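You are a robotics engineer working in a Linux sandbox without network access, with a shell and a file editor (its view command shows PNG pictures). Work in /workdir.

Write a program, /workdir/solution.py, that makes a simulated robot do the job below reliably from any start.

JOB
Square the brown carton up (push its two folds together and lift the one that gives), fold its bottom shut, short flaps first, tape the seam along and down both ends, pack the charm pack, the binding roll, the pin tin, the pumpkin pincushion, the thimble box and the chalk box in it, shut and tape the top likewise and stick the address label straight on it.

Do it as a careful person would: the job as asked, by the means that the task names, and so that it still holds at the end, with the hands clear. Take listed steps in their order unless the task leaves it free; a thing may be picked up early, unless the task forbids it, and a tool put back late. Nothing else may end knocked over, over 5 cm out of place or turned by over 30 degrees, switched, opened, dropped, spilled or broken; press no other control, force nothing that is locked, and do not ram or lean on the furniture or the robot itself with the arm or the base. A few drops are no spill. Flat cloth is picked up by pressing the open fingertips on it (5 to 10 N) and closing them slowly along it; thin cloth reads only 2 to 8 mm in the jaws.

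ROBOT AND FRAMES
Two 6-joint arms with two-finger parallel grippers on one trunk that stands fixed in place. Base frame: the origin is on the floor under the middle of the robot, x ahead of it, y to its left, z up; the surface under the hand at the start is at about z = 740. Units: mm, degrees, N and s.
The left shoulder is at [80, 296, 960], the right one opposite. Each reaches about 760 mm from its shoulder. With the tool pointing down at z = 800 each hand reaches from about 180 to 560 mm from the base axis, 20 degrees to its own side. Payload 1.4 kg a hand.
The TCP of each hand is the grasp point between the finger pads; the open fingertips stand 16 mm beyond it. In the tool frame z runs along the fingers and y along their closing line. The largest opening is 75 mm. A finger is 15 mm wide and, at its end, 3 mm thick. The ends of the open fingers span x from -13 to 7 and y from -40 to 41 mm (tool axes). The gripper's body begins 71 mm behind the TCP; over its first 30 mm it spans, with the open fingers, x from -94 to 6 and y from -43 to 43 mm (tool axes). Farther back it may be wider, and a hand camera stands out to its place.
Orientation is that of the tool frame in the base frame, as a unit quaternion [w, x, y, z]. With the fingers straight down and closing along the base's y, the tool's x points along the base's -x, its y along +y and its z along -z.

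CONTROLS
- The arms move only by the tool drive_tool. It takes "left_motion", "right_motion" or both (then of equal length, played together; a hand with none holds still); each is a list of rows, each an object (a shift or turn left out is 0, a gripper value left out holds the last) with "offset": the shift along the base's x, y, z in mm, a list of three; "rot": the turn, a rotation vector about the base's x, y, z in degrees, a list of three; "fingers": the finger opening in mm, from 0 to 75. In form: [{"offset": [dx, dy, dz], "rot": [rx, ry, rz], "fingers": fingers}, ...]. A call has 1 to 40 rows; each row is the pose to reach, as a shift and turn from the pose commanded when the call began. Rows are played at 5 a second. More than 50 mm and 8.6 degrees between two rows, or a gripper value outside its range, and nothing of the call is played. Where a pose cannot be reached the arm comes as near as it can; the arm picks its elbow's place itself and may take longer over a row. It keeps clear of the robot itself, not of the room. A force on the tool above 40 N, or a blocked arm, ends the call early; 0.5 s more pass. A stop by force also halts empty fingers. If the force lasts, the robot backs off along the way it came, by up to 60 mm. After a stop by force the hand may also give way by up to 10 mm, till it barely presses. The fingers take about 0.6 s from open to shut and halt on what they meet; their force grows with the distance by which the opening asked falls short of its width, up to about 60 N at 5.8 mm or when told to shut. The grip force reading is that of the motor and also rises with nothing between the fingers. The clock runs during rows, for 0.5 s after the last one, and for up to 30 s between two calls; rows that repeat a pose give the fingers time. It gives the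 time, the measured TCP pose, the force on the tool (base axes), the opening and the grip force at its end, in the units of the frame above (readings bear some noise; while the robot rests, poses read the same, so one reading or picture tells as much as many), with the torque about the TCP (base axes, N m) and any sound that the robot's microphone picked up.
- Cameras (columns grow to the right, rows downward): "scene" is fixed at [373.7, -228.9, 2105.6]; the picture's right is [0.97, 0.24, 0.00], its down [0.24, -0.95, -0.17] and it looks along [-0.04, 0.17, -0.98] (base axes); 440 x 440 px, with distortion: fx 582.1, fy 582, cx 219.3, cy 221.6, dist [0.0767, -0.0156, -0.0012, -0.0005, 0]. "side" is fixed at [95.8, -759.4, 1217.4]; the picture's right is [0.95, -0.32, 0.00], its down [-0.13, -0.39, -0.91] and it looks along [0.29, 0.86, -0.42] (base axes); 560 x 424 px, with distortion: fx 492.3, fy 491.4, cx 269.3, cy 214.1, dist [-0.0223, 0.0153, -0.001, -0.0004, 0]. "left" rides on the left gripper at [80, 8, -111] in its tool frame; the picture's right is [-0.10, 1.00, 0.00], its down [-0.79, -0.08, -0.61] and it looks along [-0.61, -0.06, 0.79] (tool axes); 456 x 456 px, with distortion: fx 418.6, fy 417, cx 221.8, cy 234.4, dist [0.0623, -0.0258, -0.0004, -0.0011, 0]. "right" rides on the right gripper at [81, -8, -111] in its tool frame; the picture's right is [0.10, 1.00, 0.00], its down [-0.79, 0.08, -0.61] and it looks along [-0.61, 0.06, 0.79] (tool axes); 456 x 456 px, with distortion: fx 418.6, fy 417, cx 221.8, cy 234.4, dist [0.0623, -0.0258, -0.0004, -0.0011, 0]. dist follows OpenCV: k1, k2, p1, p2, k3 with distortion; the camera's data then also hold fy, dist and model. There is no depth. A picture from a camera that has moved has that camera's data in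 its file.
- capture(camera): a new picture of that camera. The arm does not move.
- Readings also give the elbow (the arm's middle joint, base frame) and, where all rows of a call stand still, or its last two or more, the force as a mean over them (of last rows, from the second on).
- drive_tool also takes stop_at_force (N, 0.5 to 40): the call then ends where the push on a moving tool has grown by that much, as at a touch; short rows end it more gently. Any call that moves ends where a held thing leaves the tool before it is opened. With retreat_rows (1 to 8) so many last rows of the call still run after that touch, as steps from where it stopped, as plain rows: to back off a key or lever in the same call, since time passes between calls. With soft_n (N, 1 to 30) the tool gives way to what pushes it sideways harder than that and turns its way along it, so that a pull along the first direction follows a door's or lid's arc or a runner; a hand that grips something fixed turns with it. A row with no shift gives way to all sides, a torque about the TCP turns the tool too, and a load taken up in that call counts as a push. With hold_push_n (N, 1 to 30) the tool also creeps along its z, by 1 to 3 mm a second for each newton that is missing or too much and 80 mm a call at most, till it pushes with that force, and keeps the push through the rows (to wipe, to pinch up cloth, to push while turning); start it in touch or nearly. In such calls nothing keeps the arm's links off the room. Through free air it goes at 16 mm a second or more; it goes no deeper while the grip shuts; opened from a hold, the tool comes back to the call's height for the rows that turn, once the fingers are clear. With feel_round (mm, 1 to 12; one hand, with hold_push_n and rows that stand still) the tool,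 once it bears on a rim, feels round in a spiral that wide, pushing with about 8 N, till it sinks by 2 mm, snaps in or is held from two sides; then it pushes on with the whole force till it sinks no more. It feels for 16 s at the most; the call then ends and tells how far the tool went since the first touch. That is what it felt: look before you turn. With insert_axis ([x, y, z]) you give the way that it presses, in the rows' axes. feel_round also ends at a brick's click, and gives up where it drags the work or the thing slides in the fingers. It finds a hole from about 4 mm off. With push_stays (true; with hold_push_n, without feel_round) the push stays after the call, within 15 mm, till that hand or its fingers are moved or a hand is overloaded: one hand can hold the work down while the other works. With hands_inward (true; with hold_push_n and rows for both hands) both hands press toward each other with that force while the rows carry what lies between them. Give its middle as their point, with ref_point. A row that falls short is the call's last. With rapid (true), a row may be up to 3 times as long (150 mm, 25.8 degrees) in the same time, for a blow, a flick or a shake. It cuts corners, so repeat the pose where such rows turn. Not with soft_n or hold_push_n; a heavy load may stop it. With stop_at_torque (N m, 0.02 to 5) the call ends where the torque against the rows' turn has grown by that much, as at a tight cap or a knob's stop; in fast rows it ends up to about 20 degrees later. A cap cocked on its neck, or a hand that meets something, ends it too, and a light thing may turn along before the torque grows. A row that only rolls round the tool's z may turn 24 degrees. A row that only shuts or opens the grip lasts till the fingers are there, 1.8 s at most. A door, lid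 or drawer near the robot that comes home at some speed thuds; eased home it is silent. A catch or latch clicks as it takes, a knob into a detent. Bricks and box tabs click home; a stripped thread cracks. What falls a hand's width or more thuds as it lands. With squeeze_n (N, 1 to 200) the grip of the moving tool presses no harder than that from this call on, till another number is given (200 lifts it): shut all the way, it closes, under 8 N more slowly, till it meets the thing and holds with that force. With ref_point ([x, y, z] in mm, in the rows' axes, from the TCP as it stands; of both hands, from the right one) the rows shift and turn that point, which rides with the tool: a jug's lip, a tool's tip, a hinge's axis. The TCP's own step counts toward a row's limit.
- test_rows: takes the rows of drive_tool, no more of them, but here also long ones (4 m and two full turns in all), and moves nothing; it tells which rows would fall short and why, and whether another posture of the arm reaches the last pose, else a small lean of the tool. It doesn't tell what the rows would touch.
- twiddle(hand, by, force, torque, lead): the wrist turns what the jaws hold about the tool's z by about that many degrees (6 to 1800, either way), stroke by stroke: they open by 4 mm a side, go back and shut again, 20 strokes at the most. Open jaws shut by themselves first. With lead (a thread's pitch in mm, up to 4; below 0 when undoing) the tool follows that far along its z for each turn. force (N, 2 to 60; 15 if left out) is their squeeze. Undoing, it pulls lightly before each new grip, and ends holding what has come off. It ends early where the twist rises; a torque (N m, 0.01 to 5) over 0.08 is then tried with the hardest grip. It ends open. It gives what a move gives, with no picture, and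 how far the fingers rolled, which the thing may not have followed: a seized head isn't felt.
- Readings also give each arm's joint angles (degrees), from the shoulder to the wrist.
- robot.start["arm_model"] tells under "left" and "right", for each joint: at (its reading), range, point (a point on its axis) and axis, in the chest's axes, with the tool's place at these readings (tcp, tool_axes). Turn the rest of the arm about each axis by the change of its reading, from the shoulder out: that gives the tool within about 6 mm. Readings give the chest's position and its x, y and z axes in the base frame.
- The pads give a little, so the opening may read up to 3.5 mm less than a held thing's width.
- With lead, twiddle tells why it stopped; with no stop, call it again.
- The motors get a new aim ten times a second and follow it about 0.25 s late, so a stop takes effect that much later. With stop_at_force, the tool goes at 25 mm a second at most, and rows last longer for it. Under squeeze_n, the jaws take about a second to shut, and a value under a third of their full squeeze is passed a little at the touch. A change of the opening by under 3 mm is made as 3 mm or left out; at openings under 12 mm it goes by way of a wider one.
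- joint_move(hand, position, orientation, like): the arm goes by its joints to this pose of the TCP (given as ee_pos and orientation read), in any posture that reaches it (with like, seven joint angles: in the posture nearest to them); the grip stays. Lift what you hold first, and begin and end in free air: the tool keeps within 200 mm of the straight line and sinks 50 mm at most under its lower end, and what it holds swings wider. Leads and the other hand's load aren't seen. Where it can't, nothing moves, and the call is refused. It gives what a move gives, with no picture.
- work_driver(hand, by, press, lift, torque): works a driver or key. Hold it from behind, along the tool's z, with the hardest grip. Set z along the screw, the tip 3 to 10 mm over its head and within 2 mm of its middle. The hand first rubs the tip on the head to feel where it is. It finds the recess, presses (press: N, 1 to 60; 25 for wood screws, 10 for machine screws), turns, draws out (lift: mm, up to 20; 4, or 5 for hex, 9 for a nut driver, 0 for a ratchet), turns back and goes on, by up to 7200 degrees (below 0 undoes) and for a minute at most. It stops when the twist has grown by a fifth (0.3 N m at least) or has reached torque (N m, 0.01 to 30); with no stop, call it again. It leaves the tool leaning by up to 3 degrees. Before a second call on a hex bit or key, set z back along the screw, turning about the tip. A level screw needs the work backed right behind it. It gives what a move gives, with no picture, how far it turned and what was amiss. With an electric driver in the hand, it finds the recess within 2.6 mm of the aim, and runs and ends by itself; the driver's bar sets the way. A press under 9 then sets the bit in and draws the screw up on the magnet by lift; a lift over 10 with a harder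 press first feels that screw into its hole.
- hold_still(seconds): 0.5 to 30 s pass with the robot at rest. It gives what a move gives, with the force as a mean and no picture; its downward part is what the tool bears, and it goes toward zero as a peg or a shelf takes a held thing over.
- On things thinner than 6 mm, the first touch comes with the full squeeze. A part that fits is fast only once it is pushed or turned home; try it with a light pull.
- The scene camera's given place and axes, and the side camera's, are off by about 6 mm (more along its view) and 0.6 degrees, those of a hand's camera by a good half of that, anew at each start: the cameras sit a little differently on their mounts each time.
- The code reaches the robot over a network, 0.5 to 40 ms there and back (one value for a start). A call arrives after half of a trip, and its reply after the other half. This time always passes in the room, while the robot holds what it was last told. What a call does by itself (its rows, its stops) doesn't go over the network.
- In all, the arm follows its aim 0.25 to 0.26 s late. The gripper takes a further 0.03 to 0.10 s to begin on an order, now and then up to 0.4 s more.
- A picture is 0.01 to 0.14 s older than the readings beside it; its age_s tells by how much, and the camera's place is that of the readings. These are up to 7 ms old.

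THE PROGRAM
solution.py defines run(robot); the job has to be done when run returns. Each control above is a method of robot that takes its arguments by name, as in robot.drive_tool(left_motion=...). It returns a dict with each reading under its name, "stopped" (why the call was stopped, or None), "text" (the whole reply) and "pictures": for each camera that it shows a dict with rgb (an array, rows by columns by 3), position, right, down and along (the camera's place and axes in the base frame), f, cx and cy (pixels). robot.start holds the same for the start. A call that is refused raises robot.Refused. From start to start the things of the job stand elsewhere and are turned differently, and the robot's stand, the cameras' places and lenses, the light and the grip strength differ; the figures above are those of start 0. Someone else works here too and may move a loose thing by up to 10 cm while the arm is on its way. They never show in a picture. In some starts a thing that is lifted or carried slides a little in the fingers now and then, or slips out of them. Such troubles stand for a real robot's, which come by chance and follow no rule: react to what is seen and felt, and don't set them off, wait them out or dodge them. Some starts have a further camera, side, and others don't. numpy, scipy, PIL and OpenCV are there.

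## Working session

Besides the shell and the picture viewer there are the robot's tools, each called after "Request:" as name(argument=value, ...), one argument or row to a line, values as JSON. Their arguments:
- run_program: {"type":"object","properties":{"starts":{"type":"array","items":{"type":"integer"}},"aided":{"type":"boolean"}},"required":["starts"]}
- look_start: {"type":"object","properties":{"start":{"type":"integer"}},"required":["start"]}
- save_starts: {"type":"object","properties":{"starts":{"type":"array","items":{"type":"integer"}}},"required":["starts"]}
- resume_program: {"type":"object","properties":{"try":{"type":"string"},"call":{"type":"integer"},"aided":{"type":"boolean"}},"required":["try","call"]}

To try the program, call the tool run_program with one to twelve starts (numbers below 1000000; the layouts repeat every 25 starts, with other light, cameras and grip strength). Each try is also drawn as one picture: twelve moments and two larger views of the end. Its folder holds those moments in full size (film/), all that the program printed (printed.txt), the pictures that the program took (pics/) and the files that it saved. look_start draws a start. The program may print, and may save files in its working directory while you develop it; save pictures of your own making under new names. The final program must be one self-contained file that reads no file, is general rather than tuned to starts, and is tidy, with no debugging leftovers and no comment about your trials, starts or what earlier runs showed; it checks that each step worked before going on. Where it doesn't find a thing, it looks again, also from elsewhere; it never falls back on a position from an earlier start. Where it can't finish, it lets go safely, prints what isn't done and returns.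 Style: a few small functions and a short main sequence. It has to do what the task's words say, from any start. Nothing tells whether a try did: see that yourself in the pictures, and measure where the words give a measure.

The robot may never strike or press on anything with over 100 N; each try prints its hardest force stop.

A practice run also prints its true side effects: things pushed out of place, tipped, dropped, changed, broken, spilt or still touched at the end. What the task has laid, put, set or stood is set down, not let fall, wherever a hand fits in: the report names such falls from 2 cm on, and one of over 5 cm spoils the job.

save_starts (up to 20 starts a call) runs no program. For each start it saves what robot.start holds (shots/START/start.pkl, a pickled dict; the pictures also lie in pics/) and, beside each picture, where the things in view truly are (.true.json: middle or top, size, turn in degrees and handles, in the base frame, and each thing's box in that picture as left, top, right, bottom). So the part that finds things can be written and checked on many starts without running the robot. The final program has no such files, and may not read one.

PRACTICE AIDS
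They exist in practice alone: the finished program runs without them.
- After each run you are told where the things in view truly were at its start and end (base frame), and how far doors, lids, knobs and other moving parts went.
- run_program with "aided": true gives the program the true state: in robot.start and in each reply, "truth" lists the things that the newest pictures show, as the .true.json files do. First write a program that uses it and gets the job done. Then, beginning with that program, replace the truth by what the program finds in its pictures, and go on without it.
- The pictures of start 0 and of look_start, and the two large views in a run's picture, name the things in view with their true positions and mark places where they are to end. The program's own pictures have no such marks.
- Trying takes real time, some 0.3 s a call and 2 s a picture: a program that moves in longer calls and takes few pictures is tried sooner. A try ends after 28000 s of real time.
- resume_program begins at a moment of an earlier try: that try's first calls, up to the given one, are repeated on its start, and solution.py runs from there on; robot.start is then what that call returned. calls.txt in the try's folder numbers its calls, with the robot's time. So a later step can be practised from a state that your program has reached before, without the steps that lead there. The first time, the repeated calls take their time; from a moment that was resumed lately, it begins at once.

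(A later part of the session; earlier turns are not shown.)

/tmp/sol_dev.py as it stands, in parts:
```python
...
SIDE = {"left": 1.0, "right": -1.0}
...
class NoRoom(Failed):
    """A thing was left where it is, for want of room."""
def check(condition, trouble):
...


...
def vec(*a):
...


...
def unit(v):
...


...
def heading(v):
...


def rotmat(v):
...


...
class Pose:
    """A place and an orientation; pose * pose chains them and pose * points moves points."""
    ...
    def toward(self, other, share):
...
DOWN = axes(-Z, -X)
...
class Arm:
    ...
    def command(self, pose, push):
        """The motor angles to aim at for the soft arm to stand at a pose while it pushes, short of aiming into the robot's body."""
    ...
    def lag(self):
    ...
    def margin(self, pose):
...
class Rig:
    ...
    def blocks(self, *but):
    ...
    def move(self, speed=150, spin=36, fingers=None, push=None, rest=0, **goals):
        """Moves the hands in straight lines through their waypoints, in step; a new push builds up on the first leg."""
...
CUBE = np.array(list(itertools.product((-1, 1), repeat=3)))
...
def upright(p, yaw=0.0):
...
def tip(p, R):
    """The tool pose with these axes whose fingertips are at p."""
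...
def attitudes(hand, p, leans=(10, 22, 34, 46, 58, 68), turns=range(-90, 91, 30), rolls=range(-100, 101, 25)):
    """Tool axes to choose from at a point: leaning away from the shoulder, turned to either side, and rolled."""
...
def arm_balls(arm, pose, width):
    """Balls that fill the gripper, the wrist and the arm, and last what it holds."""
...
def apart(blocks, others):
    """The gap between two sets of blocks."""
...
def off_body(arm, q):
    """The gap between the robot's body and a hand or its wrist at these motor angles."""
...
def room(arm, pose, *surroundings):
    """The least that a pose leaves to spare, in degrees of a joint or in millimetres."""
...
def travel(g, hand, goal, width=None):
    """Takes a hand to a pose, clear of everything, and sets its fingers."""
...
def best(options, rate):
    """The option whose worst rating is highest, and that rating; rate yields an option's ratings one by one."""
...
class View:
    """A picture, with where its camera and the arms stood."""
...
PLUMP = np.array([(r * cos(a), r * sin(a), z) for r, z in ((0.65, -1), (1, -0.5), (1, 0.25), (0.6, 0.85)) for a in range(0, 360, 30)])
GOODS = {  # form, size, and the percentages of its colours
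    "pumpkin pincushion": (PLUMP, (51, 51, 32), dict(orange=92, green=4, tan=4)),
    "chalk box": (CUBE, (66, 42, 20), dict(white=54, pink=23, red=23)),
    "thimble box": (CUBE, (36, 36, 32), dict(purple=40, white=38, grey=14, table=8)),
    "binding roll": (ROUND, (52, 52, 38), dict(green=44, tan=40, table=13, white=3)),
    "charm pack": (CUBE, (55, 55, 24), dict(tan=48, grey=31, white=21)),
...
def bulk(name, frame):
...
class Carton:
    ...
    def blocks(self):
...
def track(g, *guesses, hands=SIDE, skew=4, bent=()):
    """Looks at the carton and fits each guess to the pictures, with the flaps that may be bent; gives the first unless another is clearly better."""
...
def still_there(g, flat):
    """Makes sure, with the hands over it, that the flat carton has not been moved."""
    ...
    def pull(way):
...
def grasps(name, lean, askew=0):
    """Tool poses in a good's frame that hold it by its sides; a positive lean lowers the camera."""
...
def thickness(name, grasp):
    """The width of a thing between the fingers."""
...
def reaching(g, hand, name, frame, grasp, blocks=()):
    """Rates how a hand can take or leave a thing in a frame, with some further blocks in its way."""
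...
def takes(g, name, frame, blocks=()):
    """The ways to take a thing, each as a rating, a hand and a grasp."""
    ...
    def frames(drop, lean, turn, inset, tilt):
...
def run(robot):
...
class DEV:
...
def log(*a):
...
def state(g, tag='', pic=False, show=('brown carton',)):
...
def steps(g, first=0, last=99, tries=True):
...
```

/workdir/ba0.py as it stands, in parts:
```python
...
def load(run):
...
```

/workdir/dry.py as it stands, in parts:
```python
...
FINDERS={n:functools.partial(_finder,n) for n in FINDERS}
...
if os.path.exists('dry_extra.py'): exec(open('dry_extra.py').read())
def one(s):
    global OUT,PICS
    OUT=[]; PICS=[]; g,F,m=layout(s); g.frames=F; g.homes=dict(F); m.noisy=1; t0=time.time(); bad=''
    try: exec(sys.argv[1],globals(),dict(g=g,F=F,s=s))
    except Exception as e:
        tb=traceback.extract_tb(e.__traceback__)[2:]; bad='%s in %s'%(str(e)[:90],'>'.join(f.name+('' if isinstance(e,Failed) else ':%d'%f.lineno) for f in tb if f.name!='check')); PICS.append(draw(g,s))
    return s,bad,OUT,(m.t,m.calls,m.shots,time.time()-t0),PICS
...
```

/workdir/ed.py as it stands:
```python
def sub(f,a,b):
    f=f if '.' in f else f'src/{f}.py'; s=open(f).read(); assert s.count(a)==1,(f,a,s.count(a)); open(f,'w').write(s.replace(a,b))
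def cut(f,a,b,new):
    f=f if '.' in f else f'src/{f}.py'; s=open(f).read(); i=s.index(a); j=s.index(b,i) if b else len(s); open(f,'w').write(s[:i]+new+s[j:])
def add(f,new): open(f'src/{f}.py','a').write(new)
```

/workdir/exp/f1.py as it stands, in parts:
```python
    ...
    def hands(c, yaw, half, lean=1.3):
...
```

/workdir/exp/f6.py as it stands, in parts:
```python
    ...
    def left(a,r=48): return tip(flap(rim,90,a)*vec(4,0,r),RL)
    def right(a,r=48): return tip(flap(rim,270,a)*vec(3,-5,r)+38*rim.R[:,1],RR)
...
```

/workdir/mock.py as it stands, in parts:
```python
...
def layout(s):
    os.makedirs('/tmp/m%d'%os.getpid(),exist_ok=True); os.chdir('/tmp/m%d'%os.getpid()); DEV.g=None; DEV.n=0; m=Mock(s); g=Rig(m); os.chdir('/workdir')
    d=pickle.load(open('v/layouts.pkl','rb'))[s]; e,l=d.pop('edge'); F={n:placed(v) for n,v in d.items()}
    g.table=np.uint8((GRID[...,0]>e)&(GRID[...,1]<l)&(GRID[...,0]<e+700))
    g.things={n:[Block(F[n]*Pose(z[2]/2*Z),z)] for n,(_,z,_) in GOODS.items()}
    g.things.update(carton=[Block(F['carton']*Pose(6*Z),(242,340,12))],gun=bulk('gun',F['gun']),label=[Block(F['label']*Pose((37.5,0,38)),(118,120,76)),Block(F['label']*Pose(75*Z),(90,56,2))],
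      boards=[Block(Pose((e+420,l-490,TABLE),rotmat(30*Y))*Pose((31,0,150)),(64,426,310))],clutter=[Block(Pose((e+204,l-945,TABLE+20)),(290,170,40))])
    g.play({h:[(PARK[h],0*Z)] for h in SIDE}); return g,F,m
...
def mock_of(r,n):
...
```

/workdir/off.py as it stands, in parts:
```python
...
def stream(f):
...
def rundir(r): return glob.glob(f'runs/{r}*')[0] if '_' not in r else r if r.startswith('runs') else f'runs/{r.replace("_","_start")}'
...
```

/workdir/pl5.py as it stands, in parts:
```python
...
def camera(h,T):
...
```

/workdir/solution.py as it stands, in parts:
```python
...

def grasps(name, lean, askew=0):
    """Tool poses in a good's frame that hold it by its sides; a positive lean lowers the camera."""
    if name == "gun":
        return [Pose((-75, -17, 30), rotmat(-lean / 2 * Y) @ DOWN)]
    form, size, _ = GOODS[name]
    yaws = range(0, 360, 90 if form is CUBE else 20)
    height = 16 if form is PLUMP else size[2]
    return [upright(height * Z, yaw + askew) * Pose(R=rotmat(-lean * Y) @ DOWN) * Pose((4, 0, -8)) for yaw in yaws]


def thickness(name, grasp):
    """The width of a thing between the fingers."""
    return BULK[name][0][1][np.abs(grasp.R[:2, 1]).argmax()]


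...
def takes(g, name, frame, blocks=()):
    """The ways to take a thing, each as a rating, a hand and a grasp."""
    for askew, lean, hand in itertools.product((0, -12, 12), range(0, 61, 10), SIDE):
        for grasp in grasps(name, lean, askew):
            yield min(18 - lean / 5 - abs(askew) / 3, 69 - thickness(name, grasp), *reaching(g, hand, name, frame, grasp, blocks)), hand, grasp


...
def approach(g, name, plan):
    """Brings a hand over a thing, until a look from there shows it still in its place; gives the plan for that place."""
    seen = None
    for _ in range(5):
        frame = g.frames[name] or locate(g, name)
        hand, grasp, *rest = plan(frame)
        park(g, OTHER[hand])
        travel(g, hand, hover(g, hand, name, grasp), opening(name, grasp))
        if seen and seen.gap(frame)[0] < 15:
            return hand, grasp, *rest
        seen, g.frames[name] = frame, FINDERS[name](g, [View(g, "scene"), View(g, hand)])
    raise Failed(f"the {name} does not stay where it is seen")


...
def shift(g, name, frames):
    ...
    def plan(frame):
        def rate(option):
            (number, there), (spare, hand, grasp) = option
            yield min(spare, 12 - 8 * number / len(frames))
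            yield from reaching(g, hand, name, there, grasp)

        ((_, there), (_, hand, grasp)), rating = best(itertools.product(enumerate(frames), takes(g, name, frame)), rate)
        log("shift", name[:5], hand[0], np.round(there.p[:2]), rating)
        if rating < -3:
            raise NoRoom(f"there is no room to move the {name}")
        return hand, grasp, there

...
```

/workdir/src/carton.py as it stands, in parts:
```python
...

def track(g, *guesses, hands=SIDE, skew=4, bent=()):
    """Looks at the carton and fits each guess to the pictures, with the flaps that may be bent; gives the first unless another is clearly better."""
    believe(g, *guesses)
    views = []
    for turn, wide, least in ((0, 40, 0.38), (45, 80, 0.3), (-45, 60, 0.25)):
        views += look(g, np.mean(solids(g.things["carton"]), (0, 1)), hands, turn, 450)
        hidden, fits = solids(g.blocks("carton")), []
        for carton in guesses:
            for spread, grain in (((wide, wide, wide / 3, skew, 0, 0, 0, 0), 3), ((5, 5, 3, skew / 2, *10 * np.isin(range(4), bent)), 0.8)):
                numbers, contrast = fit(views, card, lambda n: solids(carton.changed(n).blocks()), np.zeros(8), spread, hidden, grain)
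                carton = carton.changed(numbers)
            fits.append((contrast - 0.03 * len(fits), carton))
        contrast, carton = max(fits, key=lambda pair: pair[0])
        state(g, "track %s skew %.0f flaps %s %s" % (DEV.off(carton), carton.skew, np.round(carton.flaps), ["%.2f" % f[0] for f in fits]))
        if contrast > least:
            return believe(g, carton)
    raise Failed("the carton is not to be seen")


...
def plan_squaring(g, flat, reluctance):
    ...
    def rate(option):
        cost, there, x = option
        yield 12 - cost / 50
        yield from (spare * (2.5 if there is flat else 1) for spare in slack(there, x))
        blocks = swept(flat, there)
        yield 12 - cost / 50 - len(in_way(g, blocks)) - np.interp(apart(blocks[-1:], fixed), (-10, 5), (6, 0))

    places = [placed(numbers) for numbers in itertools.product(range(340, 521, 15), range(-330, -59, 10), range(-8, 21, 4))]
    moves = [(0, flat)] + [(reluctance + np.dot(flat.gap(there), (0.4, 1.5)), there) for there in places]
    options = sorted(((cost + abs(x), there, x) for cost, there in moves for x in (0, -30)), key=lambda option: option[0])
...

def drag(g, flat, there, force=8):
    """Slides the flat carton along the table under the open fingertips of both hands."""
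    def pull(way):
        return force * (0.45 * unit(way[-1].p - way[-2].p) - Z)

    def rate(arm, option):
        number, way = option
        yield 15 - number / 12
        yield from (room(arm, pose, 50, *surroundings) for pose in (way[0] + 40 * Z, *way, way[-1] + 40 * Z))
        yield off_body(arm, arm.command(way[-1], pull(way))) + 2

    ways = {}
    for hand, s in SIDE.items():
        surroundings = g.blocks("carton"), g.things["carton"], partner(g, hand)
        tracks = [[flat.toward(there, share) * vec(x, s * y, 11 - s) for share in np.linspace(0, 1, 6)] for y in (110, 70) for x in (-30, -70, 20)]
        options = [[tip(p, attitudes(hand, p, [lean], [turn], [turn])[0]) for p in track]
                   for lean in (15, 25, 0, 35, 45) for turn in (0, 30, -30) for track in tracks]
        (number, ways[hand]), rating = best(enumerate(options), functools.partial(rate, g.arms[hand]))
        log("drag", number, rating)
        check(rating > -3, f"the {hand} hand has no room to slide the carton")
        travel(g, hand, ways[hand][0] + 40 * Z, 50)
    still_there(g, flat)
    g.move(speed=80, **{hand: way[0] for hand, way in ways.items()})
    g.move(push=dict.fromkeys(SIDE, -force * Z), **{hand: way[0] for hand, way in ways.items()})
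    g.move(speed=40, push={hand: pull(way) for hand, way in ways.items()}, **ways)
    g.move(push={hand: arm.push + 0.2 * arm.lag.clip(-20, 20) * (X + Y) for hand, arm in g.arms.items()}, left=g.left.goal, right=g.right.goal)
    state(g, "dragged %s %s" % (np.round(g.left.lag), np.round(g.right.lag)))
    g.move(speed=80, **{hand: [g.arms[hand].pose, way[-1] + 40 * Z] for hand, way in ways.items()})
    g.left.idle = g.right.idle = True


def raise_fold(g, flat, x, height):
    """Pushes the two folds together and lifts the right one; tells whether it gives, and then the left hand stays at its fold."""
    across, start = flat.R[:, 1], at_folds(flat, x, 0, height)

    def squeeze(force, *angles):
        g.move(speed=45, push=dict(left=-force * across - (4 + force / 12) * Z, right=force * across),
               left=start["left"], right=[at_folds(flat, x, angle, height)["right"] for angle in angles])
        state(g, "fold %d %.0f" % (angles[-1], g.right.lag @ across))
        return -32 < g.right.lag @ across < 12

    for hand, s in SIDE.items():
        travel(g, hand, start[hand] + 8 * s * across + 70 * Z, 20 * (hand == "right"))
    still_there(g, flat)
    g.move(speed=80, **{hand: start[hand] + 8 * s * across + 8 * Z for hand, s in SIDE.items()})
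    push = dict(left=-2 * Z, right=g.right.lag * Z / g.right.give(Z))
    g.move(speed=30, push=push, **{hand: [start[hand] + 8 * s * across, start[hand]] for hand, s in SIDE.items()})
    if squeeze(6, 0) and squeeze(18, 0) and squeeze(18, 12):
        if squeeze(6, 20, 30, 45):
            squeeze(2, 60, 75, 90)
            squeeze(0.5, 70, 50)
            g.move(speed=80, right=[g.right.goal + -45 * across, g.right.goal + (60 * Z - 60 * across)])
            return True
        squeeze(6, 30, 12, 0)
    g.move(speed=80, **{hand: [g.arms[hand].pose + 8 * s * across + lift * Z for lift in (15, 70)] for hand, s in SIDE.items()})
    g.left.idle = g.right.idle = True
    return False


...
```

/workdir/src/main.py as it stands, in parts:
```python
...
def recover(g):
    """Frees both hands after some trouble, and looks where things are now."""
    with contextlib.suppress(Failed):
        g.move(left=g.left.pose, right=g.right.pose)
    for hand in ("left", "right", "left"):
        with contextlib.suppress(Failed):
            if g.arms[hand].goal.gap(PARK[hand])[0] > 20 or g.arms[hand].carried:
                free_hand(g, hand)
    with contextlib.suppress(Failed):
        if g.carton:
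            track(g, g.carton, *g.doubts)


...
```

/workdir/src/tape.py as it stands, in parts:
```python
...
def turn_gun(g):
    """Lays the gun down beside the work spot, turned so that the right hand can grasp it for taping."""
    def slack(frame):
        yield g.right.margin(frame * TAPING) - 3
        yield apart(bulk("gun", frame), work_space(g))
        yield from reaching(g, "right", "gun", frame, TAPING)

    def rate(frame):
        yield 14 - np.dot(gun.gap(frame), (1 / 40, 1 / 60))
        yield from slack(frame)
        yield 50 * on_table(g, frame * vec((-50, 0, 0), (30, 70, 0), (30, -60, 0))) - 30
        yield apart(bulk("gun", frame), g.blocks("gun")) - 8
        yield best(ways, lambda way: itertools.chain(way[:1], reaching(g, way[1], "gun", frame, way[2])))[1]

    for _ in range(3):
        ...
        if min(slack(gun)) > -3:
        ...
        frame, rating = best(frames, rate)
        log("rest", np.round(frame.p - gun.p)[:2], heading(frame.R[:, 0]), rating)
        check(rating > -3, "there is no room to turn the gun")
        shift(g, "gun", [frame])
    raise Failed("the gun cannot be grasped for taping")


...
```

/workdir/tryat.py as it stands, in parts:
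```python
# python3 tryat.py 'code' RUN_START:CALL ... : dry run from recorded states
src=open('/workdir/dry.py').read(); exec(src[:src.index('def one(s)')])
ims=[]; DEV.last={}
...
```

View /workdir/v/a.png

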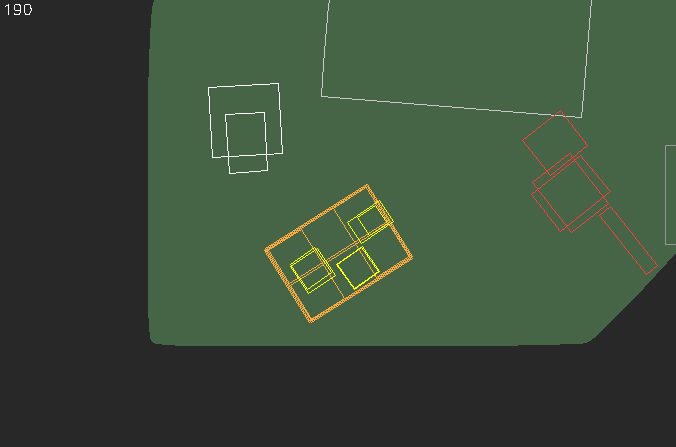

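View /workdir/runs/103_start190/film.png

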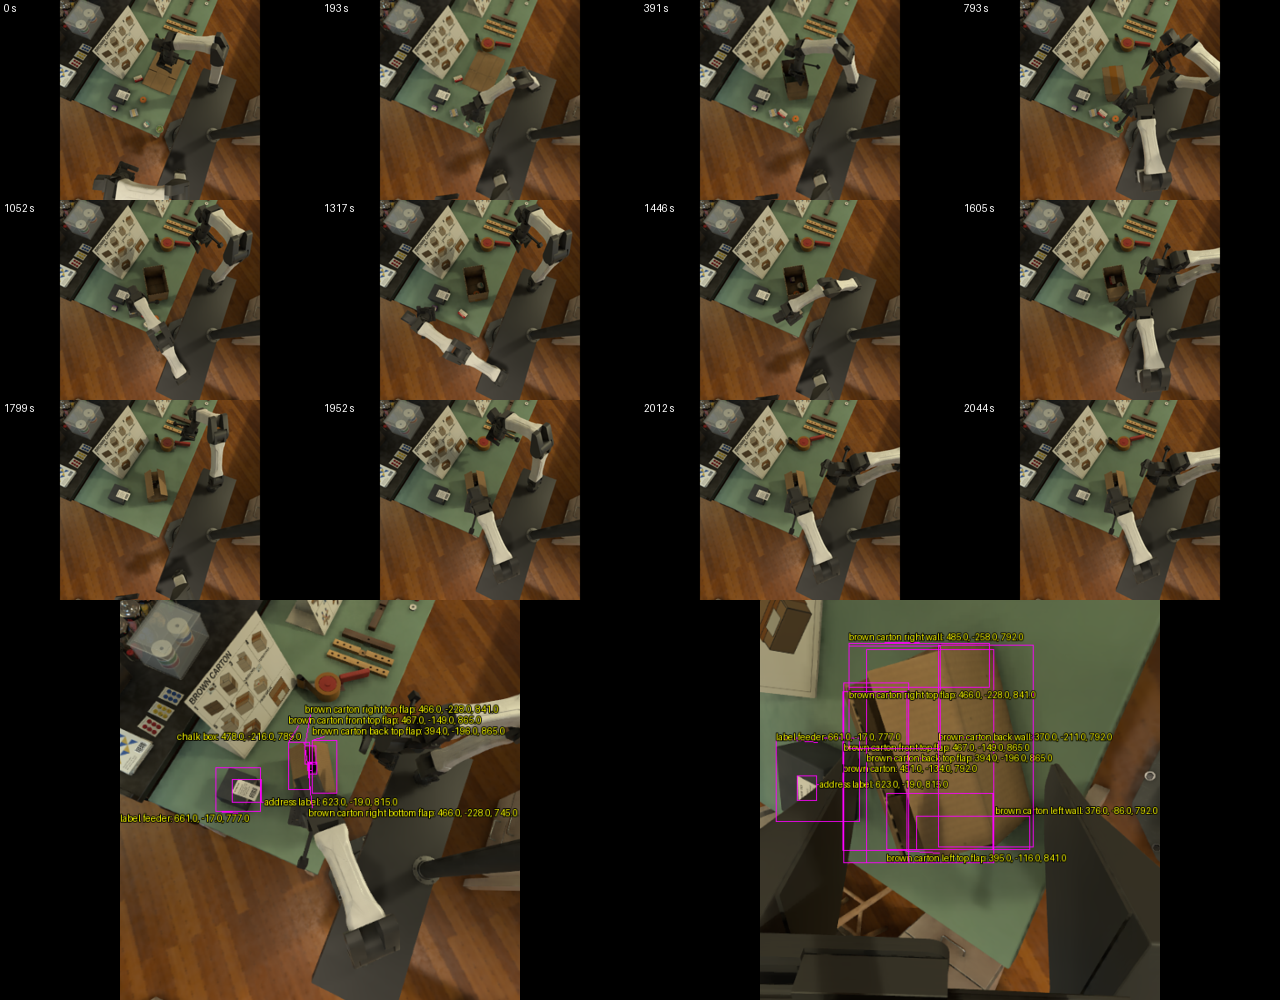

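```bash
cd /workdir && python3 - <<'E'
from ed import *
sub('goods','''    for askew, lean, hand in itertools.product((0, -12, 12), range(0, 61, 10), SIDE):
        for grasp in grasps(name, lean, askew):
            yield min(18 - lean / 5 - abs(askew) / 3,''','''    for askew, lean, hand in itertools.product((0, -12, 12), range(-30, 61, 10), SIDE):
        for grasp in grasps(name, lean, askew):
            yield min(18 - max(lean / 5, -lean / 3) - abs(askew) / 3,''')
E
sed -i "s/label=\[Block(F\['label'\]\*Pose((37.5,0,38)),(118,120,76)),Block(F\['label'\]\*Pose(75\*Z),(90,56,2))\]/label=bulk('label',F['label'])/" mock.py; grep -c "label=bulk" mock.py
cat > /tmp/a.py <<'E'
exec(open('/workdir/mock.py').read())
rng=np.random.default_rng(0)
def G(xs,leans,tilts,yaws=(0,)): return [Pose((x,-17,30+abs(t)/8),rotmat(t*X)@rotmat(-l*Y)@rotmat(y*Z)@DOWN) for x in xs for l in leans for t in tilts for y in yaws]
sets=dict(now=G([-75],range(-15,31,5),[0]),lean=G([-75],range(-30,51,10),[0]),flip=G([-75],range(-50,51,10),[0],(0,180)),xs=G([-55,-75,-110,-135],range(-30,51,10),[0]),tilt=G([-75],range(-30,51,10),[0,-15,15]),tilt30=G([-75,-135],range(-30,51,20),[0,-30,30]))
tot={k:0 for k in sets}; N=0
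for s in range(25):
    g,F,m=layout(s); row={k:0 for k in sets}
    g.things={k:v for k,v in g.things.items() if k in('boards','clutter')}
    for i in range(12):
        d=unit(rng.normal(0,1,2))*rng.uniform(30,90); fr=upright(F['gun'].p+(*d,0),heading(F['gun'].R[:,0])+rng.normal(0,20))
        if apart(bulk('gun',fr),g.blocks())<0: continue
        N+=1
        for k,S in sets.items():
            r=best(S,lambda gr:itertools.chain([0],reaching(g,'right','gun',fr,gr)))[1]
            row[k]+=r<-3; tot[k]+=r<-3
    if row['now']: print(s,np.round(F['gun'].p[:2]),round(heading(F['gun'].R[:,0])),*row.values())
print(N,tot)
E
python3 /tmp/a.py
```

```text
1
16 [ 528. -560.] 9 2 2 2 2 0 0
19 [ 374. -351.] 7 1 0 0 0 0 0
22 [ 582. -545.] 7 3 1 1 1 1 0
242 {'now': np.int64(6), 'lean': np.int64(3), 'flip': np.int64(3), 'xs': np.int64(3), 'tilt': np.int64(1), 'tilt30': 0}
```

```bash
cd /workdir && cat > /tmp/a.py <<'E'
exec(open('/workdir/mock.py').read())
S=dict(stream(rundir('103_190')+'/states.bin')); n=max(S)
g=mock_of('103_190',n)
fr=g.frames['gun']
for x in (-75,-110):
  for t in (0,-12,12,-20,20,-30,30):
    R=[(round(float(min(reaching(g,'right','gun',fr,Pose((x,-17,30+abs(t)/8),rotmat(t*X)@rotmat(-l*Y)@DOWN)))),1),l) for l in range(-30,51,10)]
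    print(x,t,max(R),end=' | ')
  print()
E
python3 /tmp/a.py; grep -n -B3 -A12 "^gun \[472.9" runs/103_start190/log.txt | cut -c1-200
```

```text
-75 0 (-58.9, 40) | -75 -12 (15.7, 30) | -75 12 (-108.8, 50) | -75 -20 (23.0, 30) | -75 20 (-139.6, 50) | -75 -30 (29.8, 20) | -75 30 (-175.4, 50) | 
-110 0 (-58.9, 30) | -110 -12 (15.4, 30) | -110 12 (-113.8, 30) | -110 -20 (23.0, 20) | -110 20 (-146.8, 50) | -110 -30 (26.9, 20) | -110 30 (-181.6, 50) | 
251-#796 bent w2 carton[496 -143 792] y-59 t90 BT=77 LT=88 RT=88
252-#808 track [434. -182. 793.] yaw 31 err [-1.5 -3. 1. ] -0.2 skew 1 flaps [45. 72. 48. 72.] ['0.58'] carton[497 -141 792] y-59 t90 BT=45 LT=86 RT=86
253-STEP 808 tape
254:gun [472.9 -592.5 16.8] 0.49 0.36
255-#818 took gun 
256-#823 track [433. -182. 793.] yaw 32 err [-1.8 -3.1 1. ] 0.8 skew 2 flaps [45. 72. 48. 72.] ['0.54'] 
257-#825 seam 0 
258-#830 seam 6 
259-#833 seam 7 
260-#835 seam 7 
261-#840 seam held carton[497 -142 792] y-59 t90 BT=90 FT=90 LT=90 RT=90
262- #841 drive_tool stopped in row 5 (right hand): the held thing left the tool; the commanded pose is now the measured one ['stopped in row 5 (right hand): the held thing left the tool; the commande
263-TROUBLE an arm was stopped 
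264-#859 track [429. -176. 793.] yaw 33 err [-1.2 -4.1 1. ] 0.5 skew -0 flaps [90. 90. 90. 90.] ['0.54', '0.53'] carton[491 -134 792] y-58 t90 BT=52 FT=52 LT=87 RT=87
265-STEP 859 tape
266-gun [510.5 -599.2 38. ] 0.48 0.47
```

```bash
cd /workdir && cat > /tmp/a.py <<'E'
import glob,re,collections
D=collections.defaultdict(list)
for f in sorted(glob.glob('runs/09[89]_*/log.txt')+glob.glob('runs/10*_*/log.txt')):
    step=None; prev=''
    for l in open(f):
        if l.startswith('STEP'): step=l.split()[2]
        m=re.search(r"track .*\['([-\d.]+)', '([-\d.]+)'\]",l)
        if m: D[step+(' after trouble' if prev.startswith('TROUBLE') else '')].append((round(100*(float(m[1])-float(m[2])-0.03)),f[5:17]))
        if not l.startswith(' '): prev=l
for k,v in D.items():
    v.sort(); print(k,len(v),v[:6],[x[0] for x in v[len(v)//4::max(1,len(v)//4)]])
E
python3 /tmp/a.py
```

```text
open_flat 34 [(-1, '098_start163'), (-1, '099_start170'), (-1, '099_start176'), (0, '098_start149'), (0, '098_start154'), (0, '098_start161')] [0, 0, 1, 1]
stand_up 66 [(14, '098_start157'), (18, '099_start176'), (19, '103_start182'), (19, '103_start184'), (23, '099_start175'), (25, '098_start157')] [30, 33, 39, 49]
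fold_short_flap 134 [(-2, '098_start157'), (-2, '099_start169'), (-2, '103_start168'), (-2, '103_start183'), (-1, '098_start157'), (-1, '103_start182')] [2, 3, 5, 9]
tape 68 [(-2, '103_start188'), (0, '103_start168'), (4, '098_start154'), (4, '098_start165'), (4, '099_start169'), (4, '099_start173')] [6, 8, 9]
lay_down 34 [(20, '099_start176'), (21, '098_start157'), (22, '099_start169'), (24, '098_start165'), (25, '103_start182'), (27, '103_start185')] [31, 36, 38, 41]
stand_up after trouble 2 [(21, '099_start179'), (44, '098_start154')] [21, 44]
tape after trouble 3 [(-3, '103_start185'), (-2, '103_start190'), (9, '103_start190')] [-3, -2, 9]
```

```bash
cd /workdir && python3 - <<'E'
from ed import *
sub('goods','''        return [Pose((-75, -17, 30), rotmat(-lean / 2 * Y) @ DOWN)]''','''        return [Pose((-75, -17, 30), rotmat(askew * X) @ rotmat(-lean / 2 * Y) @ DOWN)]''')
sub('carton','''def track(g, *guesses, hands=SIDE, skew=4, bent=()):
    """Looks at the carton and fits each guess to the pictures, with the flaps that may be bent; gives the first unless another is clearly better."""''','''def track(g, *guesses, hands=SIDE, skew=4, bent=(), trust=0.03):
    """Looks at the carton and fits each guess to the pictures, with the flaps that may be bent; gives the best, with some trust in the first."""''')
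sub('carton','fits.append((contrast - 0.03 * len(fits), carton))','fits.append((contrast - trust * len(fits), carton))')
sub('main','track(g, g.carton, *g.doubts)','track(g, g.carton, *g.doubts, trust=0)')
cut('carton','def drag(g','def raise_fold','''def pull(way):
    """The push of fingertips that slide the flat carton along a way."""
    return 8 * (0.45 * unit(way[-1].p - way[-2].p) - Z)


def sliding(g, flat, there, blocks):
    """The way of each hand as they slide the flat carton to another place, and how well the two keep clear."""
    def rate(arm, others, option):
        number, way = option
        yield 15 - number / 12
        for pose, other in zip(way, others):
            yield room(arm, pose, 50, blocks, g.things["carton"], other)
        yield off_body(arm, arm.command(way[-1], pull(way[:-1]))) + 2

    ways, worst, others = {}, np.inf, [None] * 8
    for hand, s in SIDE.items():
        tracks = [[flat.toward(there, share) * vec(x, s * y, 11 - s) for share in np.linspace(0, 1, 6)] for y in (110, 70) for x in (-30, -70, 20)]
        options = [[tip(p, attitudes(hand, p, [lean], [turn], [turn])[0]) for p in (track[0] + 40 * Z, *track, track[-1] + 40 * Z)]
                   for lean in (15, 25, 0, 35, 45) for turn in (0, 30, -30) for track in tracks]
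        (_, ways[hand]), rating = best(enumerate(options), functools.partial(rate, g.arms[hand], others))
        worst, others = min(worst, rating), [arm_balls(g.arms[hand], pose, 50) for pose in ways[hand]]
    return ways, worst


def drag(g, flat, there):
    """Slides the flat carton along the table under the open fingertips of both hands."""
    ways, rating = sliding(g, flat, there, g.blocks("carton"))
    log("drag", rating)
    check(rating > -3, "the hands have no room to slide the carton")
    for hand, way in ways.items():
        travel(g, hand, way[0], 50)
    still_there(g, flat)
    g.move(speed=80, **{hand: way[1] for hand, way in ways.items()})
    g.move(push=dict.fromkeys(SIDE, -8 * Z), **{hand: way[1] for hand, way in ways.items()})
    g.move(speed=40, push={hand: pull(way[:-1]) for hand, way in ways.items()}, **{hand: way[1:-1] for hand, way in ways.items()})
    g.move(push={hand: arm.push + 0.2 * arm.lag.clip(-20, 20) * (X + Y) for hand, arm in g.arms.items()}, left=g.left.goal, right=g.right.goal)
    state(g, "dragged %s %s" % (np.round(g.left.lag), np.round(g.right.lag)))
    g.move(speed=80, **{hand: [g.arms[hand].pose, way[-1]] for hand, way in ways.items()})
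    g.left.idle = g.right.idle = True


''')
sub('carton','''yield off_body(arm, arm.command(way[-1], pull(way[:-1]))) + 2''','''yield off_body(arm, arm.command(way[-2], pull(way))) + 2''')
sub('carton','unit(way[-1].p - way[-2].p)','unit(way[-2].p - way[-3].p)')
sub('carton','push={hand: pull(way[:-1]) for','push={hand: pull(way) for')
sub('carton','''(-10, 5), (6, 0))
''','''(-10, 5), (6, 0))
        if there is not flat:
            yield sliding(g, flat, there, fixed)[1]
''')
E
python3 tryat.py 'steps(g,1,2,tries=False)' 103_189:72 103_182:75; python3 tryat.py 'steps(g,22,24,tries=False)' 103_190:859
```

```text
103_189:72 squaring [23 130] 2 0 3; shift charm l [484 204] 9; shift bindi l [628 180] 10; shift chalk r [604 -108] 10; shift pin t r [628 -300] 10; shift pumpk r [244 -444] 8; squaring [23 150] 6 0 3; drag 15; still [0 0 0] 100; squaring [0 0] 0 0 8; still [0 0 0] 100  (116s)
103_182:75 squaring [22 -22] 13 -30 3; drag 15; still [0 0 0] 100; squaring [0 0] 0 -30 8; still [0 0 0] 100  (5s)
103_190:859  unsupported operand type(s) for *: 'NoneType' and 'Pose' in steps:2125>tape:1676>turn_gun:1555>locate:977>_finder:12>note:851>bulk:847 (0s)
```

```bash
cd /workdir && python3 - <<'E'
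from ed import *
sub('goods','''        seen, g.frames[name] = frame, FINDERS[name](g, [View(g, "scene"), View(g, hand)])
''','''        seen, g.frames[name] = frame, FINDERS[name](g, [View(g, "scene"), View(g, hand)])
        g.arms[hand].idle = True
''')
E
cat > /tmp/a.py <<'E'
import sys; sys.argv=['x','pass']
src=open('/workdir/dry.py').read(); exec(src[:src.index('def one(s)')])
DEV.last={}; OUT=[]
import cProfile,pstats
g=mock_of('103_189',72)
cProfile.run('steps(g,1,1,tries=False)','/tmp/p'); p=pstats.Stats('/tmp/p'); 
for k,v in sorted(p.stats.items(),key=lambda kv:-kv[1][3])[:22]: print(k[2],v[0],round(v[2],1),round(v[3],1),end=' | ')
E
python3 /tmp/a.py; python3 tryat.py 'steps(g,22,24,tries=False)' 103_190:879
```

```text
<built-in method builtins.exec> 1 0.0 194.8 | <module> 1 0.0 194.8 | steps 1 0.0 194.8 | open_flat 1 0.0 194.8 | make_room 3 0.0 182.8 | takes 531937 1.6 169.9 | handy 1213 0.0 163.3 | <built-in method builtins.any> 4582 0.1 163.2 | <genexpr> 524487 0.2 163.1 | <built-in method builtins.sorted> 44266 0.0 163.0 | <lambda> 1200 0.0 162.9 | reaching 2755854 3.5 158.5 | room 2193297 1.0 89.8 | margin 2193508 9.3 66.4 | joints 2295313 28.3 48.3 | toward 587459 3.5 41.3 | rotvec 599033 8.6 35.5 | gap 78029 0.5 22.8 | best 32 1.5 20.9 | shift 5 0.0 19.5 | over 1163255 6.9 18.9 | pick 5 0.0 18.8 | 103_190:879 rest [-80 0] 32 12; shift gun r [430 -599] 12; aside [-53 -64 -56] 11; pinch 0 34 14; shift gun r [468 -591] 12  (5s)
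```

```bash
cd /workdir && python3 - <<'E'
from ed import *
sub('goods','''    """The ways to take a thing, each as a rating, a hand and a grasp."""''','''    """The ways to take a thing that are within reach, each as a rating, a hand and a grasp."""''')
sub('goods','''            yield min(18 - max(lean / 5, -lean / 3) - abs(askew) / 3, 69 - thickness(name, grasp), *reaching(g, hand, name, frame, grasp, blocks)), hand, grasp''',
'''            liking = min(18 - max(lean / 5, -lean / 3) - abs(askew) / 3, 69 - thickness(name, grasp))
            if g.arms[hand].margin(frame * grasp) > 0:
                yield min(liking, *reaching(g, hand, name, frame, grasp, blocks)), hand, grasp''')
sub('goods','''        ((_, there), (_, hand, grasp)), rating = best(itertools.product(enumerate(frames), takes(g, name, frame)), rate)
        log("shift", name[:5], hand[0], np.round(there.p[:2]), rating)
        if rating < -3:
            raise NoRoom(f"there is no room to move the {name}")
''','''        option, rating = best(itertools.product(enumerate(frames), takes(g, name, frame)), rate)
        if rating < -3:
            raise NoRoom(f"there is no room to move the {name}")
        (_, there), (_, hand, grasp) = option
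        log("shift", name[:5], hand[0], np.round(there.p[:2]), rating)
''')
sub('tape','''        log("rest", np.round(frame.p - gun.p)[:2], heading(frame.R[:, 0]), rating)
        check(rating > -3, "there is no room to turn the gun")
''','''        check(rating > -3, "there is no room to turn the gun")
        log("rest", np.round(frame.p - gun.p)[:2], heading(frame.R[:, 0]), rating)
''')
import pickle,numpy as np
np.set_printoptions(precision=0,suppress=True,linewidth=200)
L=pickle.load(open('v/layouts.pkl','rb'))
for s in range(25):
    d=L[s]; e,l=d['edge']; G=np.array([v[:2] for k,v in d.items() if k not in('edge','carton','gun','label')])
    print(s,np.array([e,l]),*[np.array(d[k])-(e,l,0) for k in('carton','gun','label')],G.min(0)-(e,l),G.max(0)-(e,l))
E
cat dry_extra.py 2>/dev/null
```

```text
0 [154 354] [ 194. -449.    0.] [ 228 -717   10] [ 377. -149.    0.] [  99. -199.] [387. -42.]
1 [314 338] [ 214. -392.   68.] [ 204. -698.   -4.] [ 311. -143.   -8.] [  55. -180.] [264. -13.]
2 [316 188] [ 156. -451.  -22.] [ 197. -714.    7.] [ 406. -121.   -5.] [  87. -244.] [320. -28.]
3 [320 208] [ 178. -453.    0.] [ 219. -712.   10.] [ 361. -153.    0.] [  43. -233.] [272. -42.]
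4 [218 248] [ 180. -443.    0.] [ 218. -713.   10.] [ 363. -143.    0.] [  31. -306.] [373. -29.]
5 [214 160] [ 180. -468.   13.] [ 201. -733.   17.] [ 417. -153.   12.] [  71. -305.] [337. -64.]
6 [314 294] [ 147. -475.    6.] [ 238. -726.   28.] [ 406. -113.    1.] [  58. -364.] [373. -91.]
7 [176 344] [ 162. -421.    9.] [ 204. -710.   15.] [ 388. -111.  -27.] [  30. -206.] [250. -39.]
8 [322 292] [ 179. -471.   11.] [ 225. -746.   -4.] [ 380. -143.   28.] [  68. -235.] [270. -54.]
9 [228 200] [ 142. -476.   -9.] [ 192 -745   10] [ 368. -132.    1.] [  45. -243.] [295. -83.]
10 [214 252] [ 228. -479.    9.] [ 256 -752   10] [ 408. -152.    4.] [  96. -346.] [389. -86.]
11 [166 252] [ 161. -472.    9.] [ 224 -742   10] [343. -91. -14.] [  87. -353.] [350. -68.]
12 [218 190] [ 180. -435.    0.] [ 215. -707.   10.] [ 363. -135.    0.] [  26. -238.] [357. -31.]
13 [264 338] [ 130. -432.   18.] [ 200. -726.   20.] [ 367. -133.    0.] [  67. -230.] [409. -21.]
14 [224 254] [ 127. -461.   18.] [ 211. -712.   13.] [ 278. -191.    6.] [  79. -239.] [327. -59.]
15 [274 152] [ 164. -496.   -1.] [ 216 -735   16] [ 349. -171.    3.] [   9. -353.] [379. -51.]
16 [318 152] [ 141. -376.    0.] [ 210 -712    9] [ 418. -165.   -2.] [  67. -329.] [342. -30.]
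17 [212 152] [ 205. -439.   27.] [ 206. -736.    3.] [371. -97.  -7.] [  70. -306.] [373. -50.]
18 [224 208] [  97. -474.    4.] [ 214 -744   15] [ 368. -101.  -15.] [  36. -248.] [313. -35.]
19 [170 356] [ 183. -476.   -4.] [ 204. -707.    7.] [ 390. -110.   -7.] [  78. -242.] [250. -65.]
20 [226 270] [ 172. -415.    0.] [ 213. -706.   10.] [ 355. -115.    0.] [  36. -166.] [372. -15.]
21 [208 190] [ 223. -462.  -18.] [ 242 -735    8] [ 416. -104.  -25.] [  81. -263.] [380. -19.]
22 [378 180] [ 112. -444.    1.] [ 204 -725    7] [ 277. -129.   -1.] [  65. -259.] [336.  13.]
23 [216 290] [ 217. -471.    4.] [ 187. -725.   10.] [ 370. -103.    1.] [  28. -318.] [294. -32.]
24 [280 332] [ 119. -432.   20.] [ 200. -734.   16.] [ 401. -139.    4.] [  81. -272.] [330. -26.]
_track=track
def track(g,*guesses,**k): return _track(g,guesses[0],**k)

_play=Rig.play
def play(g,tracks,*a,**k):
    import inspect
    who='>'.join([f.function+(':%d'%(f.lineno-f.frame.f_code.co_firstlineno) if f.function not in('travel','layout','survey') else '') for f in inspect.stack(0) if f.function not in('play','move','grip','lead','steps','roll','bear_down')][:1])
    if who not in('travel','layout','survey'):
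        n=len(next(iter(tracks.values()))); worst={}
        for i in sorted({*range(0,n,3),n-1}):
            P={h:(tracks[h][i] if h in tracks else (m.goal,m.push)) for h,m in g.arms.items()}
            C={h:forward(h,g.arms[h].command(*P[h]))[0] for h in SIDE}
            B={h:[x[:len(x)-len(g.arms[h].held)] for x in arm_balls(g.arms[h],C[h],g.arms[h].width)] for h in SIDE}
            for key,v in [('arms',between(*B.values()))]+[(h[0]+'J',g.arms[h].margin(P[h][0])) for h in tracks]+[(h[0]+'body',(distances(B[h][0][:56],BODY)-B[h][1][:56]).min()) for h in tracks]:
                worst[key]=min(worst.get(key,99),v)
        for key,v in worst.items():
            if v<2: log('TIGHT',who,key,float(v))
    return _play(g,tracks,*a,**k)
Rig.play=play
def standing(g,s,foot=0,flaps=(0,0,0,0),jog=0):
    g.homes=dict(g.frames); g.spot=work_spot(g); r=np.random.default_rng(s)
    for n in in_way(g,work_space(g)): del g.things[n]
    c=Carton(g.spot,foot=foot,flaps=flaps); believe(g,c.but(rim=g.spot*upright((*r.uniform(-jog,jog,2),c.height),r.uniform(-jog,jog)/4)))
```

```bash
cd /workdir && python3 - <<'E'
from ed import *
sub('mock.py','''    d=pickle.load(open('v/layouts.pkl','rb'))[s]; e,l=d.pop('edge');''','''    L=pickle.load(open('v/layouts.pkl','rb')); d=L[s%25]; e,l=d.pop('edge')
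    if s>=25:
        r=np.random.default_rng(s); E=np.array(pickle.load(open('v/layouts.pkl','rb'))[r.integers(25)]['edge'])+r.uniform(-12,12,2); names=list(GOODS); P=[d[n] for n in names]
        for n,k in zip(names,r.permutation(6)): d[n]=vec(*P[k][:2],r.uniform(0,360))
        d={n:np.array(v,float)+(*(E-(e,l)),0) for n,v in d.items()}; e,l=E
    ''')
s=open('mock.py').read().replace("    \n F=","\n    F=").replace("     F={n:placed","    F={n:placed"); open('mock.py','w').write(s)
E
sed -n '/^def layout/,/^def draw/p' mock.py | cut -c1-120; (time python3 -u dry.py 'steps(g,1,24,tries=False)' $(seq 25 49)) > /tmp/dry1.txt 2>&1 &
sleep 570; cat /tmp/dry1.txt
```

```text
def layout(s):
    os.makedirs('/tmp/m%d'%os.getpid(),exist_ok=True); os.chdir('/tmp/m%d'%os.getpid()); DEV.g=None; DEV.n=0; m=Mock(s);
    L=pickle.load(open('v/layouts.pkl','rb')); d=L[s%25]; e,l=d.pop('edge')
    if s>=25:
        r=np.random.default_rng(s); E=np.array(pickle.load(open('v/layouts.pkl','rb'))[r.integers(25)]['edge'])+r.unifor
        for n,k in zip(names,r.permutation(6)): d[n]=vec(*P[k][:2],r.uniform(0,360))
        d={n:np.array(v,float)+(*(E-(e,l)),0) for n,v in d.items()}; e,l=E
    F={n:placed(v) for n,v in d.items()}
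    g.table=np.uint8((GRID[...,0]>e)&(GRID[...,1]<l)&(GRID[...,0]<e+700))
    g.things={n:[Block(F[n]*Pose(z[2]/2*Z),z)] for n,(_,z,_) in GOODS.items()}
    g.things.update(carton=[Block(F['carton']*Pose(6*Z),(242,340,12))],gun=bulk('gun',F['gun']),label=bulk('label',F['la
      boards=[Block(Pose((e+420,l-490,TABLE),rotmat(30*Y))*Pose((31,0,150)),(64,426,310))],clutter=[Block(Pose((e+204,l-
    g.play({h:[(PARK[h],0*Z)] for h in SIDE}); return g,F,m
def draw(g,tag='',arms=True,r=3.4):
39 FAILED there is no room to move the chalk box in steps>pack>fetch>shift>pick>approach>plan stow chalk 0 -9 0 3 0 6
```

```bash
cd /workdir; cat /tmp/dry1.txt; pgrep -fa dry.py | head -3
```

```text
39 FAILED there is no room to move the chalk box in steps>pack>fetch>shift>pick>approach>plan stow chalk 0 -9 0 3 0 6
low: 25: stow charm 18 0 0 -2 0 1 | 26: stow charm 18 0 0 -2 0 1 | 27: stow charm 18 0 0 -2 0 1 | 28: TIGHT raise_fold:20 rJ -6 | 29: stow charm 18 0 0 -2 0 1 | 30: stow charm 18 0 0 -2 0 1 | 31: stow charm 18 0 0 -2 0 1 | 32: stow charm 18 0 0 -2 0 1 | 33: stow charm 18 0 0 -2 0 1 | 34: stow charm 18 0 0 -2 0 1 | 35: TIGHT raise_fold:20 rJ -13 | 36: stow charm 18 0 0 -2 0 1 | 37: stow charm 18 0 0 -2 0 1 | 38: stow charm 18 0 0 -2 0 1 | 40: stow charm 18 0 0 -2 0 1 | 41: stow charm 18 0 0 -2 0 1 | 42: stow charm 18 0 0 -2 0 1 | 43: stow charm 18 0 0 -2 0 1 | 44: stow charm 18 0 0 -2 0 1 | 45: stow charm 18 0 0 -2 0 1 | 46: stow charm 18 0 0 -2 0 1 | 47: shift chalk r [484 108] -3 | 48: stow charm 18 0 0 -2 0 1 | 49: stow charm 18 0 0 -2 0 1 | 
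max s/calls/pics/cpu [1640  679  129  135]

real	11m28.494s
user	22m38.036s
sys	0m1.713s
```

```bash
cd /workdir && python3 -u dry.py 'steps(g,1,17,tries=False); PICS.append(draw(g,s))' 39 47 v | cut -c1-900
```

```text
39 squaring [-8 -2] 14 0 9; shift bindi l [388 276] 12; shift pin t l [316 276] 11; squaring [-8 8] 14 -30 10; drag 15; still [0 0 0] 100; squaring [0 0] 0 0 12; still [0 0 0] 100; rest [60 20] 56 11; shift gun r [551 -369] 12; stand r 40 0 -1 15; TIGHT hold_seam:12 lJ 1; TIGHT hold_seam:13 lJ 1; TIGHT lay_tape:3 lJ 1; TIGHT lay_tape:4 lJ 1; TIGHT lay_tape:7 lJ 1; TIGHT lay_tape:8 lJ 1; TIGHT lift_off:2 lJ 1; TIGHT lift_off:3 lJ 1; aside [-36 -75 -56] 8; flank 7 [2 0 -10] 7; flank 9 [7 1 7] 9; stand r 40 10 1 14; stow charm 18 0 0 -2 0 1; shift charm l [340 -36] 12; stow bindi 10 -9 0 0 15 3; shift bindi l [340 -36] 12; stow pin t 0 0 0 3 0 7; shift pin t l [340 -36] 12; stow pumpk 6 -6 0 3 0 4; shift pumpk l [340 -36] 12; stow thimb 10 -9 0 -2 0 3; shift thimb l [340 -36] 12; stow chalk 0 -9 0 3 0 6 there is no room to move the chalk box in steps>pack>fetch>shift>pick>approach>plan
47 squaring [-4 -3] 3 0 11; shift chalk r [484 108] -3; TIGHT put:5 rJ 2; shift bindi r [364 84] 10; squaring [-4 -3] 3 0 11; drag 13; still [0 0 0] 100; squaring [0 0] 0 0 12; still [0 0 0] 100; rest [-20 20] 40 13; shift gun r [506 -518] 12; stand r 30 -20 -1 15; TIGHT hold_seam:12 lJ 1; TIGHT hold_seam:13 lJ 1; TIGHT lay_tape:3 lJ 1; TIGHT lay_tape:4 lJ 1; TIGHT lay_tape:7 lJ 1; TIGHT lay_tape:8 lJ 1; TIGHT lift_off:2 lJ 1; TIGHT lift_off:3 lJ 1; aside [-36 -75 -56] 8; flank 7 [2 0 -10] 7; flank 9 [6 3 7] 9; stand r 40 10 1 14; stow charm 18 0 0 -2 0 1; stow bindi 10 -9 0 0 15 3; stow pin t 0 0 0 3 0 7; shift pin t l [388 12] 12; stow pumpk 6 -6 0 3 0 4; shift pumpk l [388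 12] 8; stow thimb 10 -9 0 -2 0 3; shift thimb l [388 12] 12; stow chalk 0 -9 0 3 0 6; shift chalk l [388 12] 12 
low: 
max s/calls/pics/cpu [1070  432   86   73]
```

View /workdir/v/a.png

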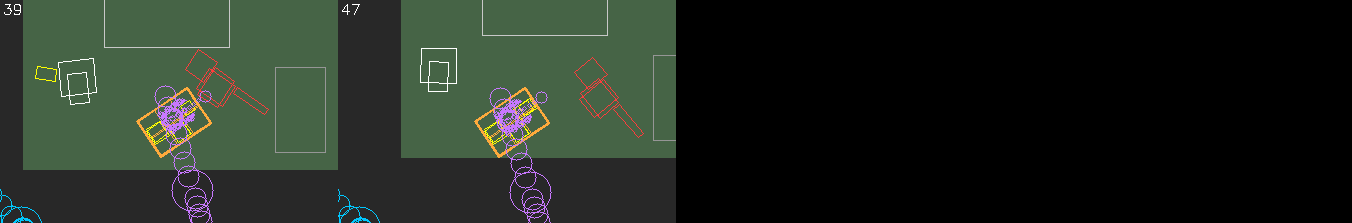

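```bash
cd /workdir && python3 - <<'E'
from ed import *
cut('goods','def grasps(','def thickness','''def grasps(name, lean, askew=0, tilt=0):
    """Tool poses in a thing's frame that hold it by its sides; a positive lean lowers the camera."""
    turn = rotmat(askew * Z) @ rotmat(tilt * X)
    if name == "gun":
        return [Pose((-75, -17, 30), turn @ rotmat(-lean / 2 * Y) @ DOWN)]
    form, size, _ = GOODS[name]
    yaws = range(0, 360, 90 if form is CUBE else 20)
    height = 16 if form is PLUMP else size[2] - abs(tilt) / 4
    return [upright(height * Z, yaw) * Pose(R=turn @ rotmat(-lean * Y) @ DOWN) * Pose((4, 0, -8)) for yaw in yaws]


''')
sub('goods','''    for askew, lean, hand in itertools.product((0, -12, 12), range(-30, 61, 10), SIDE):
        for grasp in grasps(name, lean, askew):
            liking = min(18 - max(lean / 5, -lean / 3) - abs(askew) / 3,''','''    for (askew, tilt), lean, hand in itertools.product(((0, 0), (-12, 0), (12, 0), (0, -12), (0, 12)), range(-30, 61, 10), SIDE):
        for grasp in grasps(name, lean, askew, tilt):
            liking = min(18 - max(lean / 5, -lean / 3) - abs(askew) / 3 - abs(tilt) / 2,''')
E
python3 -u dry.py 'steps(g,1,17,tries=False)' 39 47 | cut -c1-400; python3 tryat.py 'steps(g,22,24,tries=False)' 103_190:879
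cat runs/09[3-9]_*/log.txt runs/10*_*/log.txt | grep -E "^(TROUBLE|MOVED)" | cut -c1-60 | sort | uniq -c | sort -rn | head -40; grep -l "not to be seen" runs/09[3-9]_*/log.txt runs/10*_*/log.txt; ls -d runs/09[3-9]_* runs/10*_* | wc -l
```

```text
low: 39: stow charm 18 0 0 -2 0 1 | 47: stow charm 18 0 0 -2 0 1 | 
max s/calls/pics/cpu [1106  458   90   73]
103_190:879 rest [-140 -20] 24 10; shift gun r [370 -619] 10; aside [-53 -64 -56] 11; pinch 0 34 14; shift gun r [468 -591] 12  (5s)
     19 TROUBLE an arm was stopped 
     18 TROUBLE an arm was stopped
     17 TROUBLE the carton has not rolled over
     13 TROUBLE the flap is not in the fingers
      6 TROUBLE the short flap does not stay folded
      6 TROUBLE the carton does not open
      5 TROUBLE the gun is not to be seen
      3 TROUBLE there is no room to turn the gun
      3 TROUBLE there is no room to move the gun 
      3 TROUBLE there is no room to move the gun
      3 TROUBLE there is no room to move the charm pack 
      3 TROUBLE there is no room to grasp the charm pack
      3 TROUBLE the thimble box does not stay where it is seen
      3 TROUBLE the tape does not hold
      3 TROUBLE the roller has left its way
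      3 TROUBLE the right hand has no room to slide the carton 
      3 TROUBLE the charm pack is not to be seen 
      3 TROUBLE something is in a hand's way
      3 TROUBLE no free way for the arm
      2 TROUBLE there is no room to turn the gun 
      2 TROUBLE there is no room to take the label
      2 TROUBLE the tape does not hold 
      2 TROUBLE the right hand has no room at [358. -133. 808.]
      2 TROUBLE the pumpkin pincushion cannot be picked up
      2 TROUBLE the left hand cannot get to [402. -115. 975.]
      2 TROUBLE the label is not over the carton
      2 TROUBLE the label does not lie straight on the carton
      2 TROUBLE the carton has been moved
      2 MOVED pin tin
      2 MOVED charm pack
      1 TROUBLE the roller has left its way 
      1 TROUBLE the right hand has no room at [340. 29. 803.]
      1 TROUBLE the right hand cannot get to [694. -380. 1013.]
      1 TROUBLE the right hand cannot get to [586. -455. 945.]
      1 TROUBLE the right hand cannot get to [585. -454. 945.]
      1 TROUBLE the right hand cannot get to [583. -455. 945.]
      1 TROUBLE the right hand cannot get to [414. -199. 947.]
      1 TROUBLE the left hand has no room to slide the carton 
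      1 TROUBLE the left hand cannot get to [387. -113. 973.]
      1 TROUBLE the charm pack is not to be seen
runs/096_start143/log.txt
runs/097_start161/log.txt
runs/099_start168/log.txt
99
```

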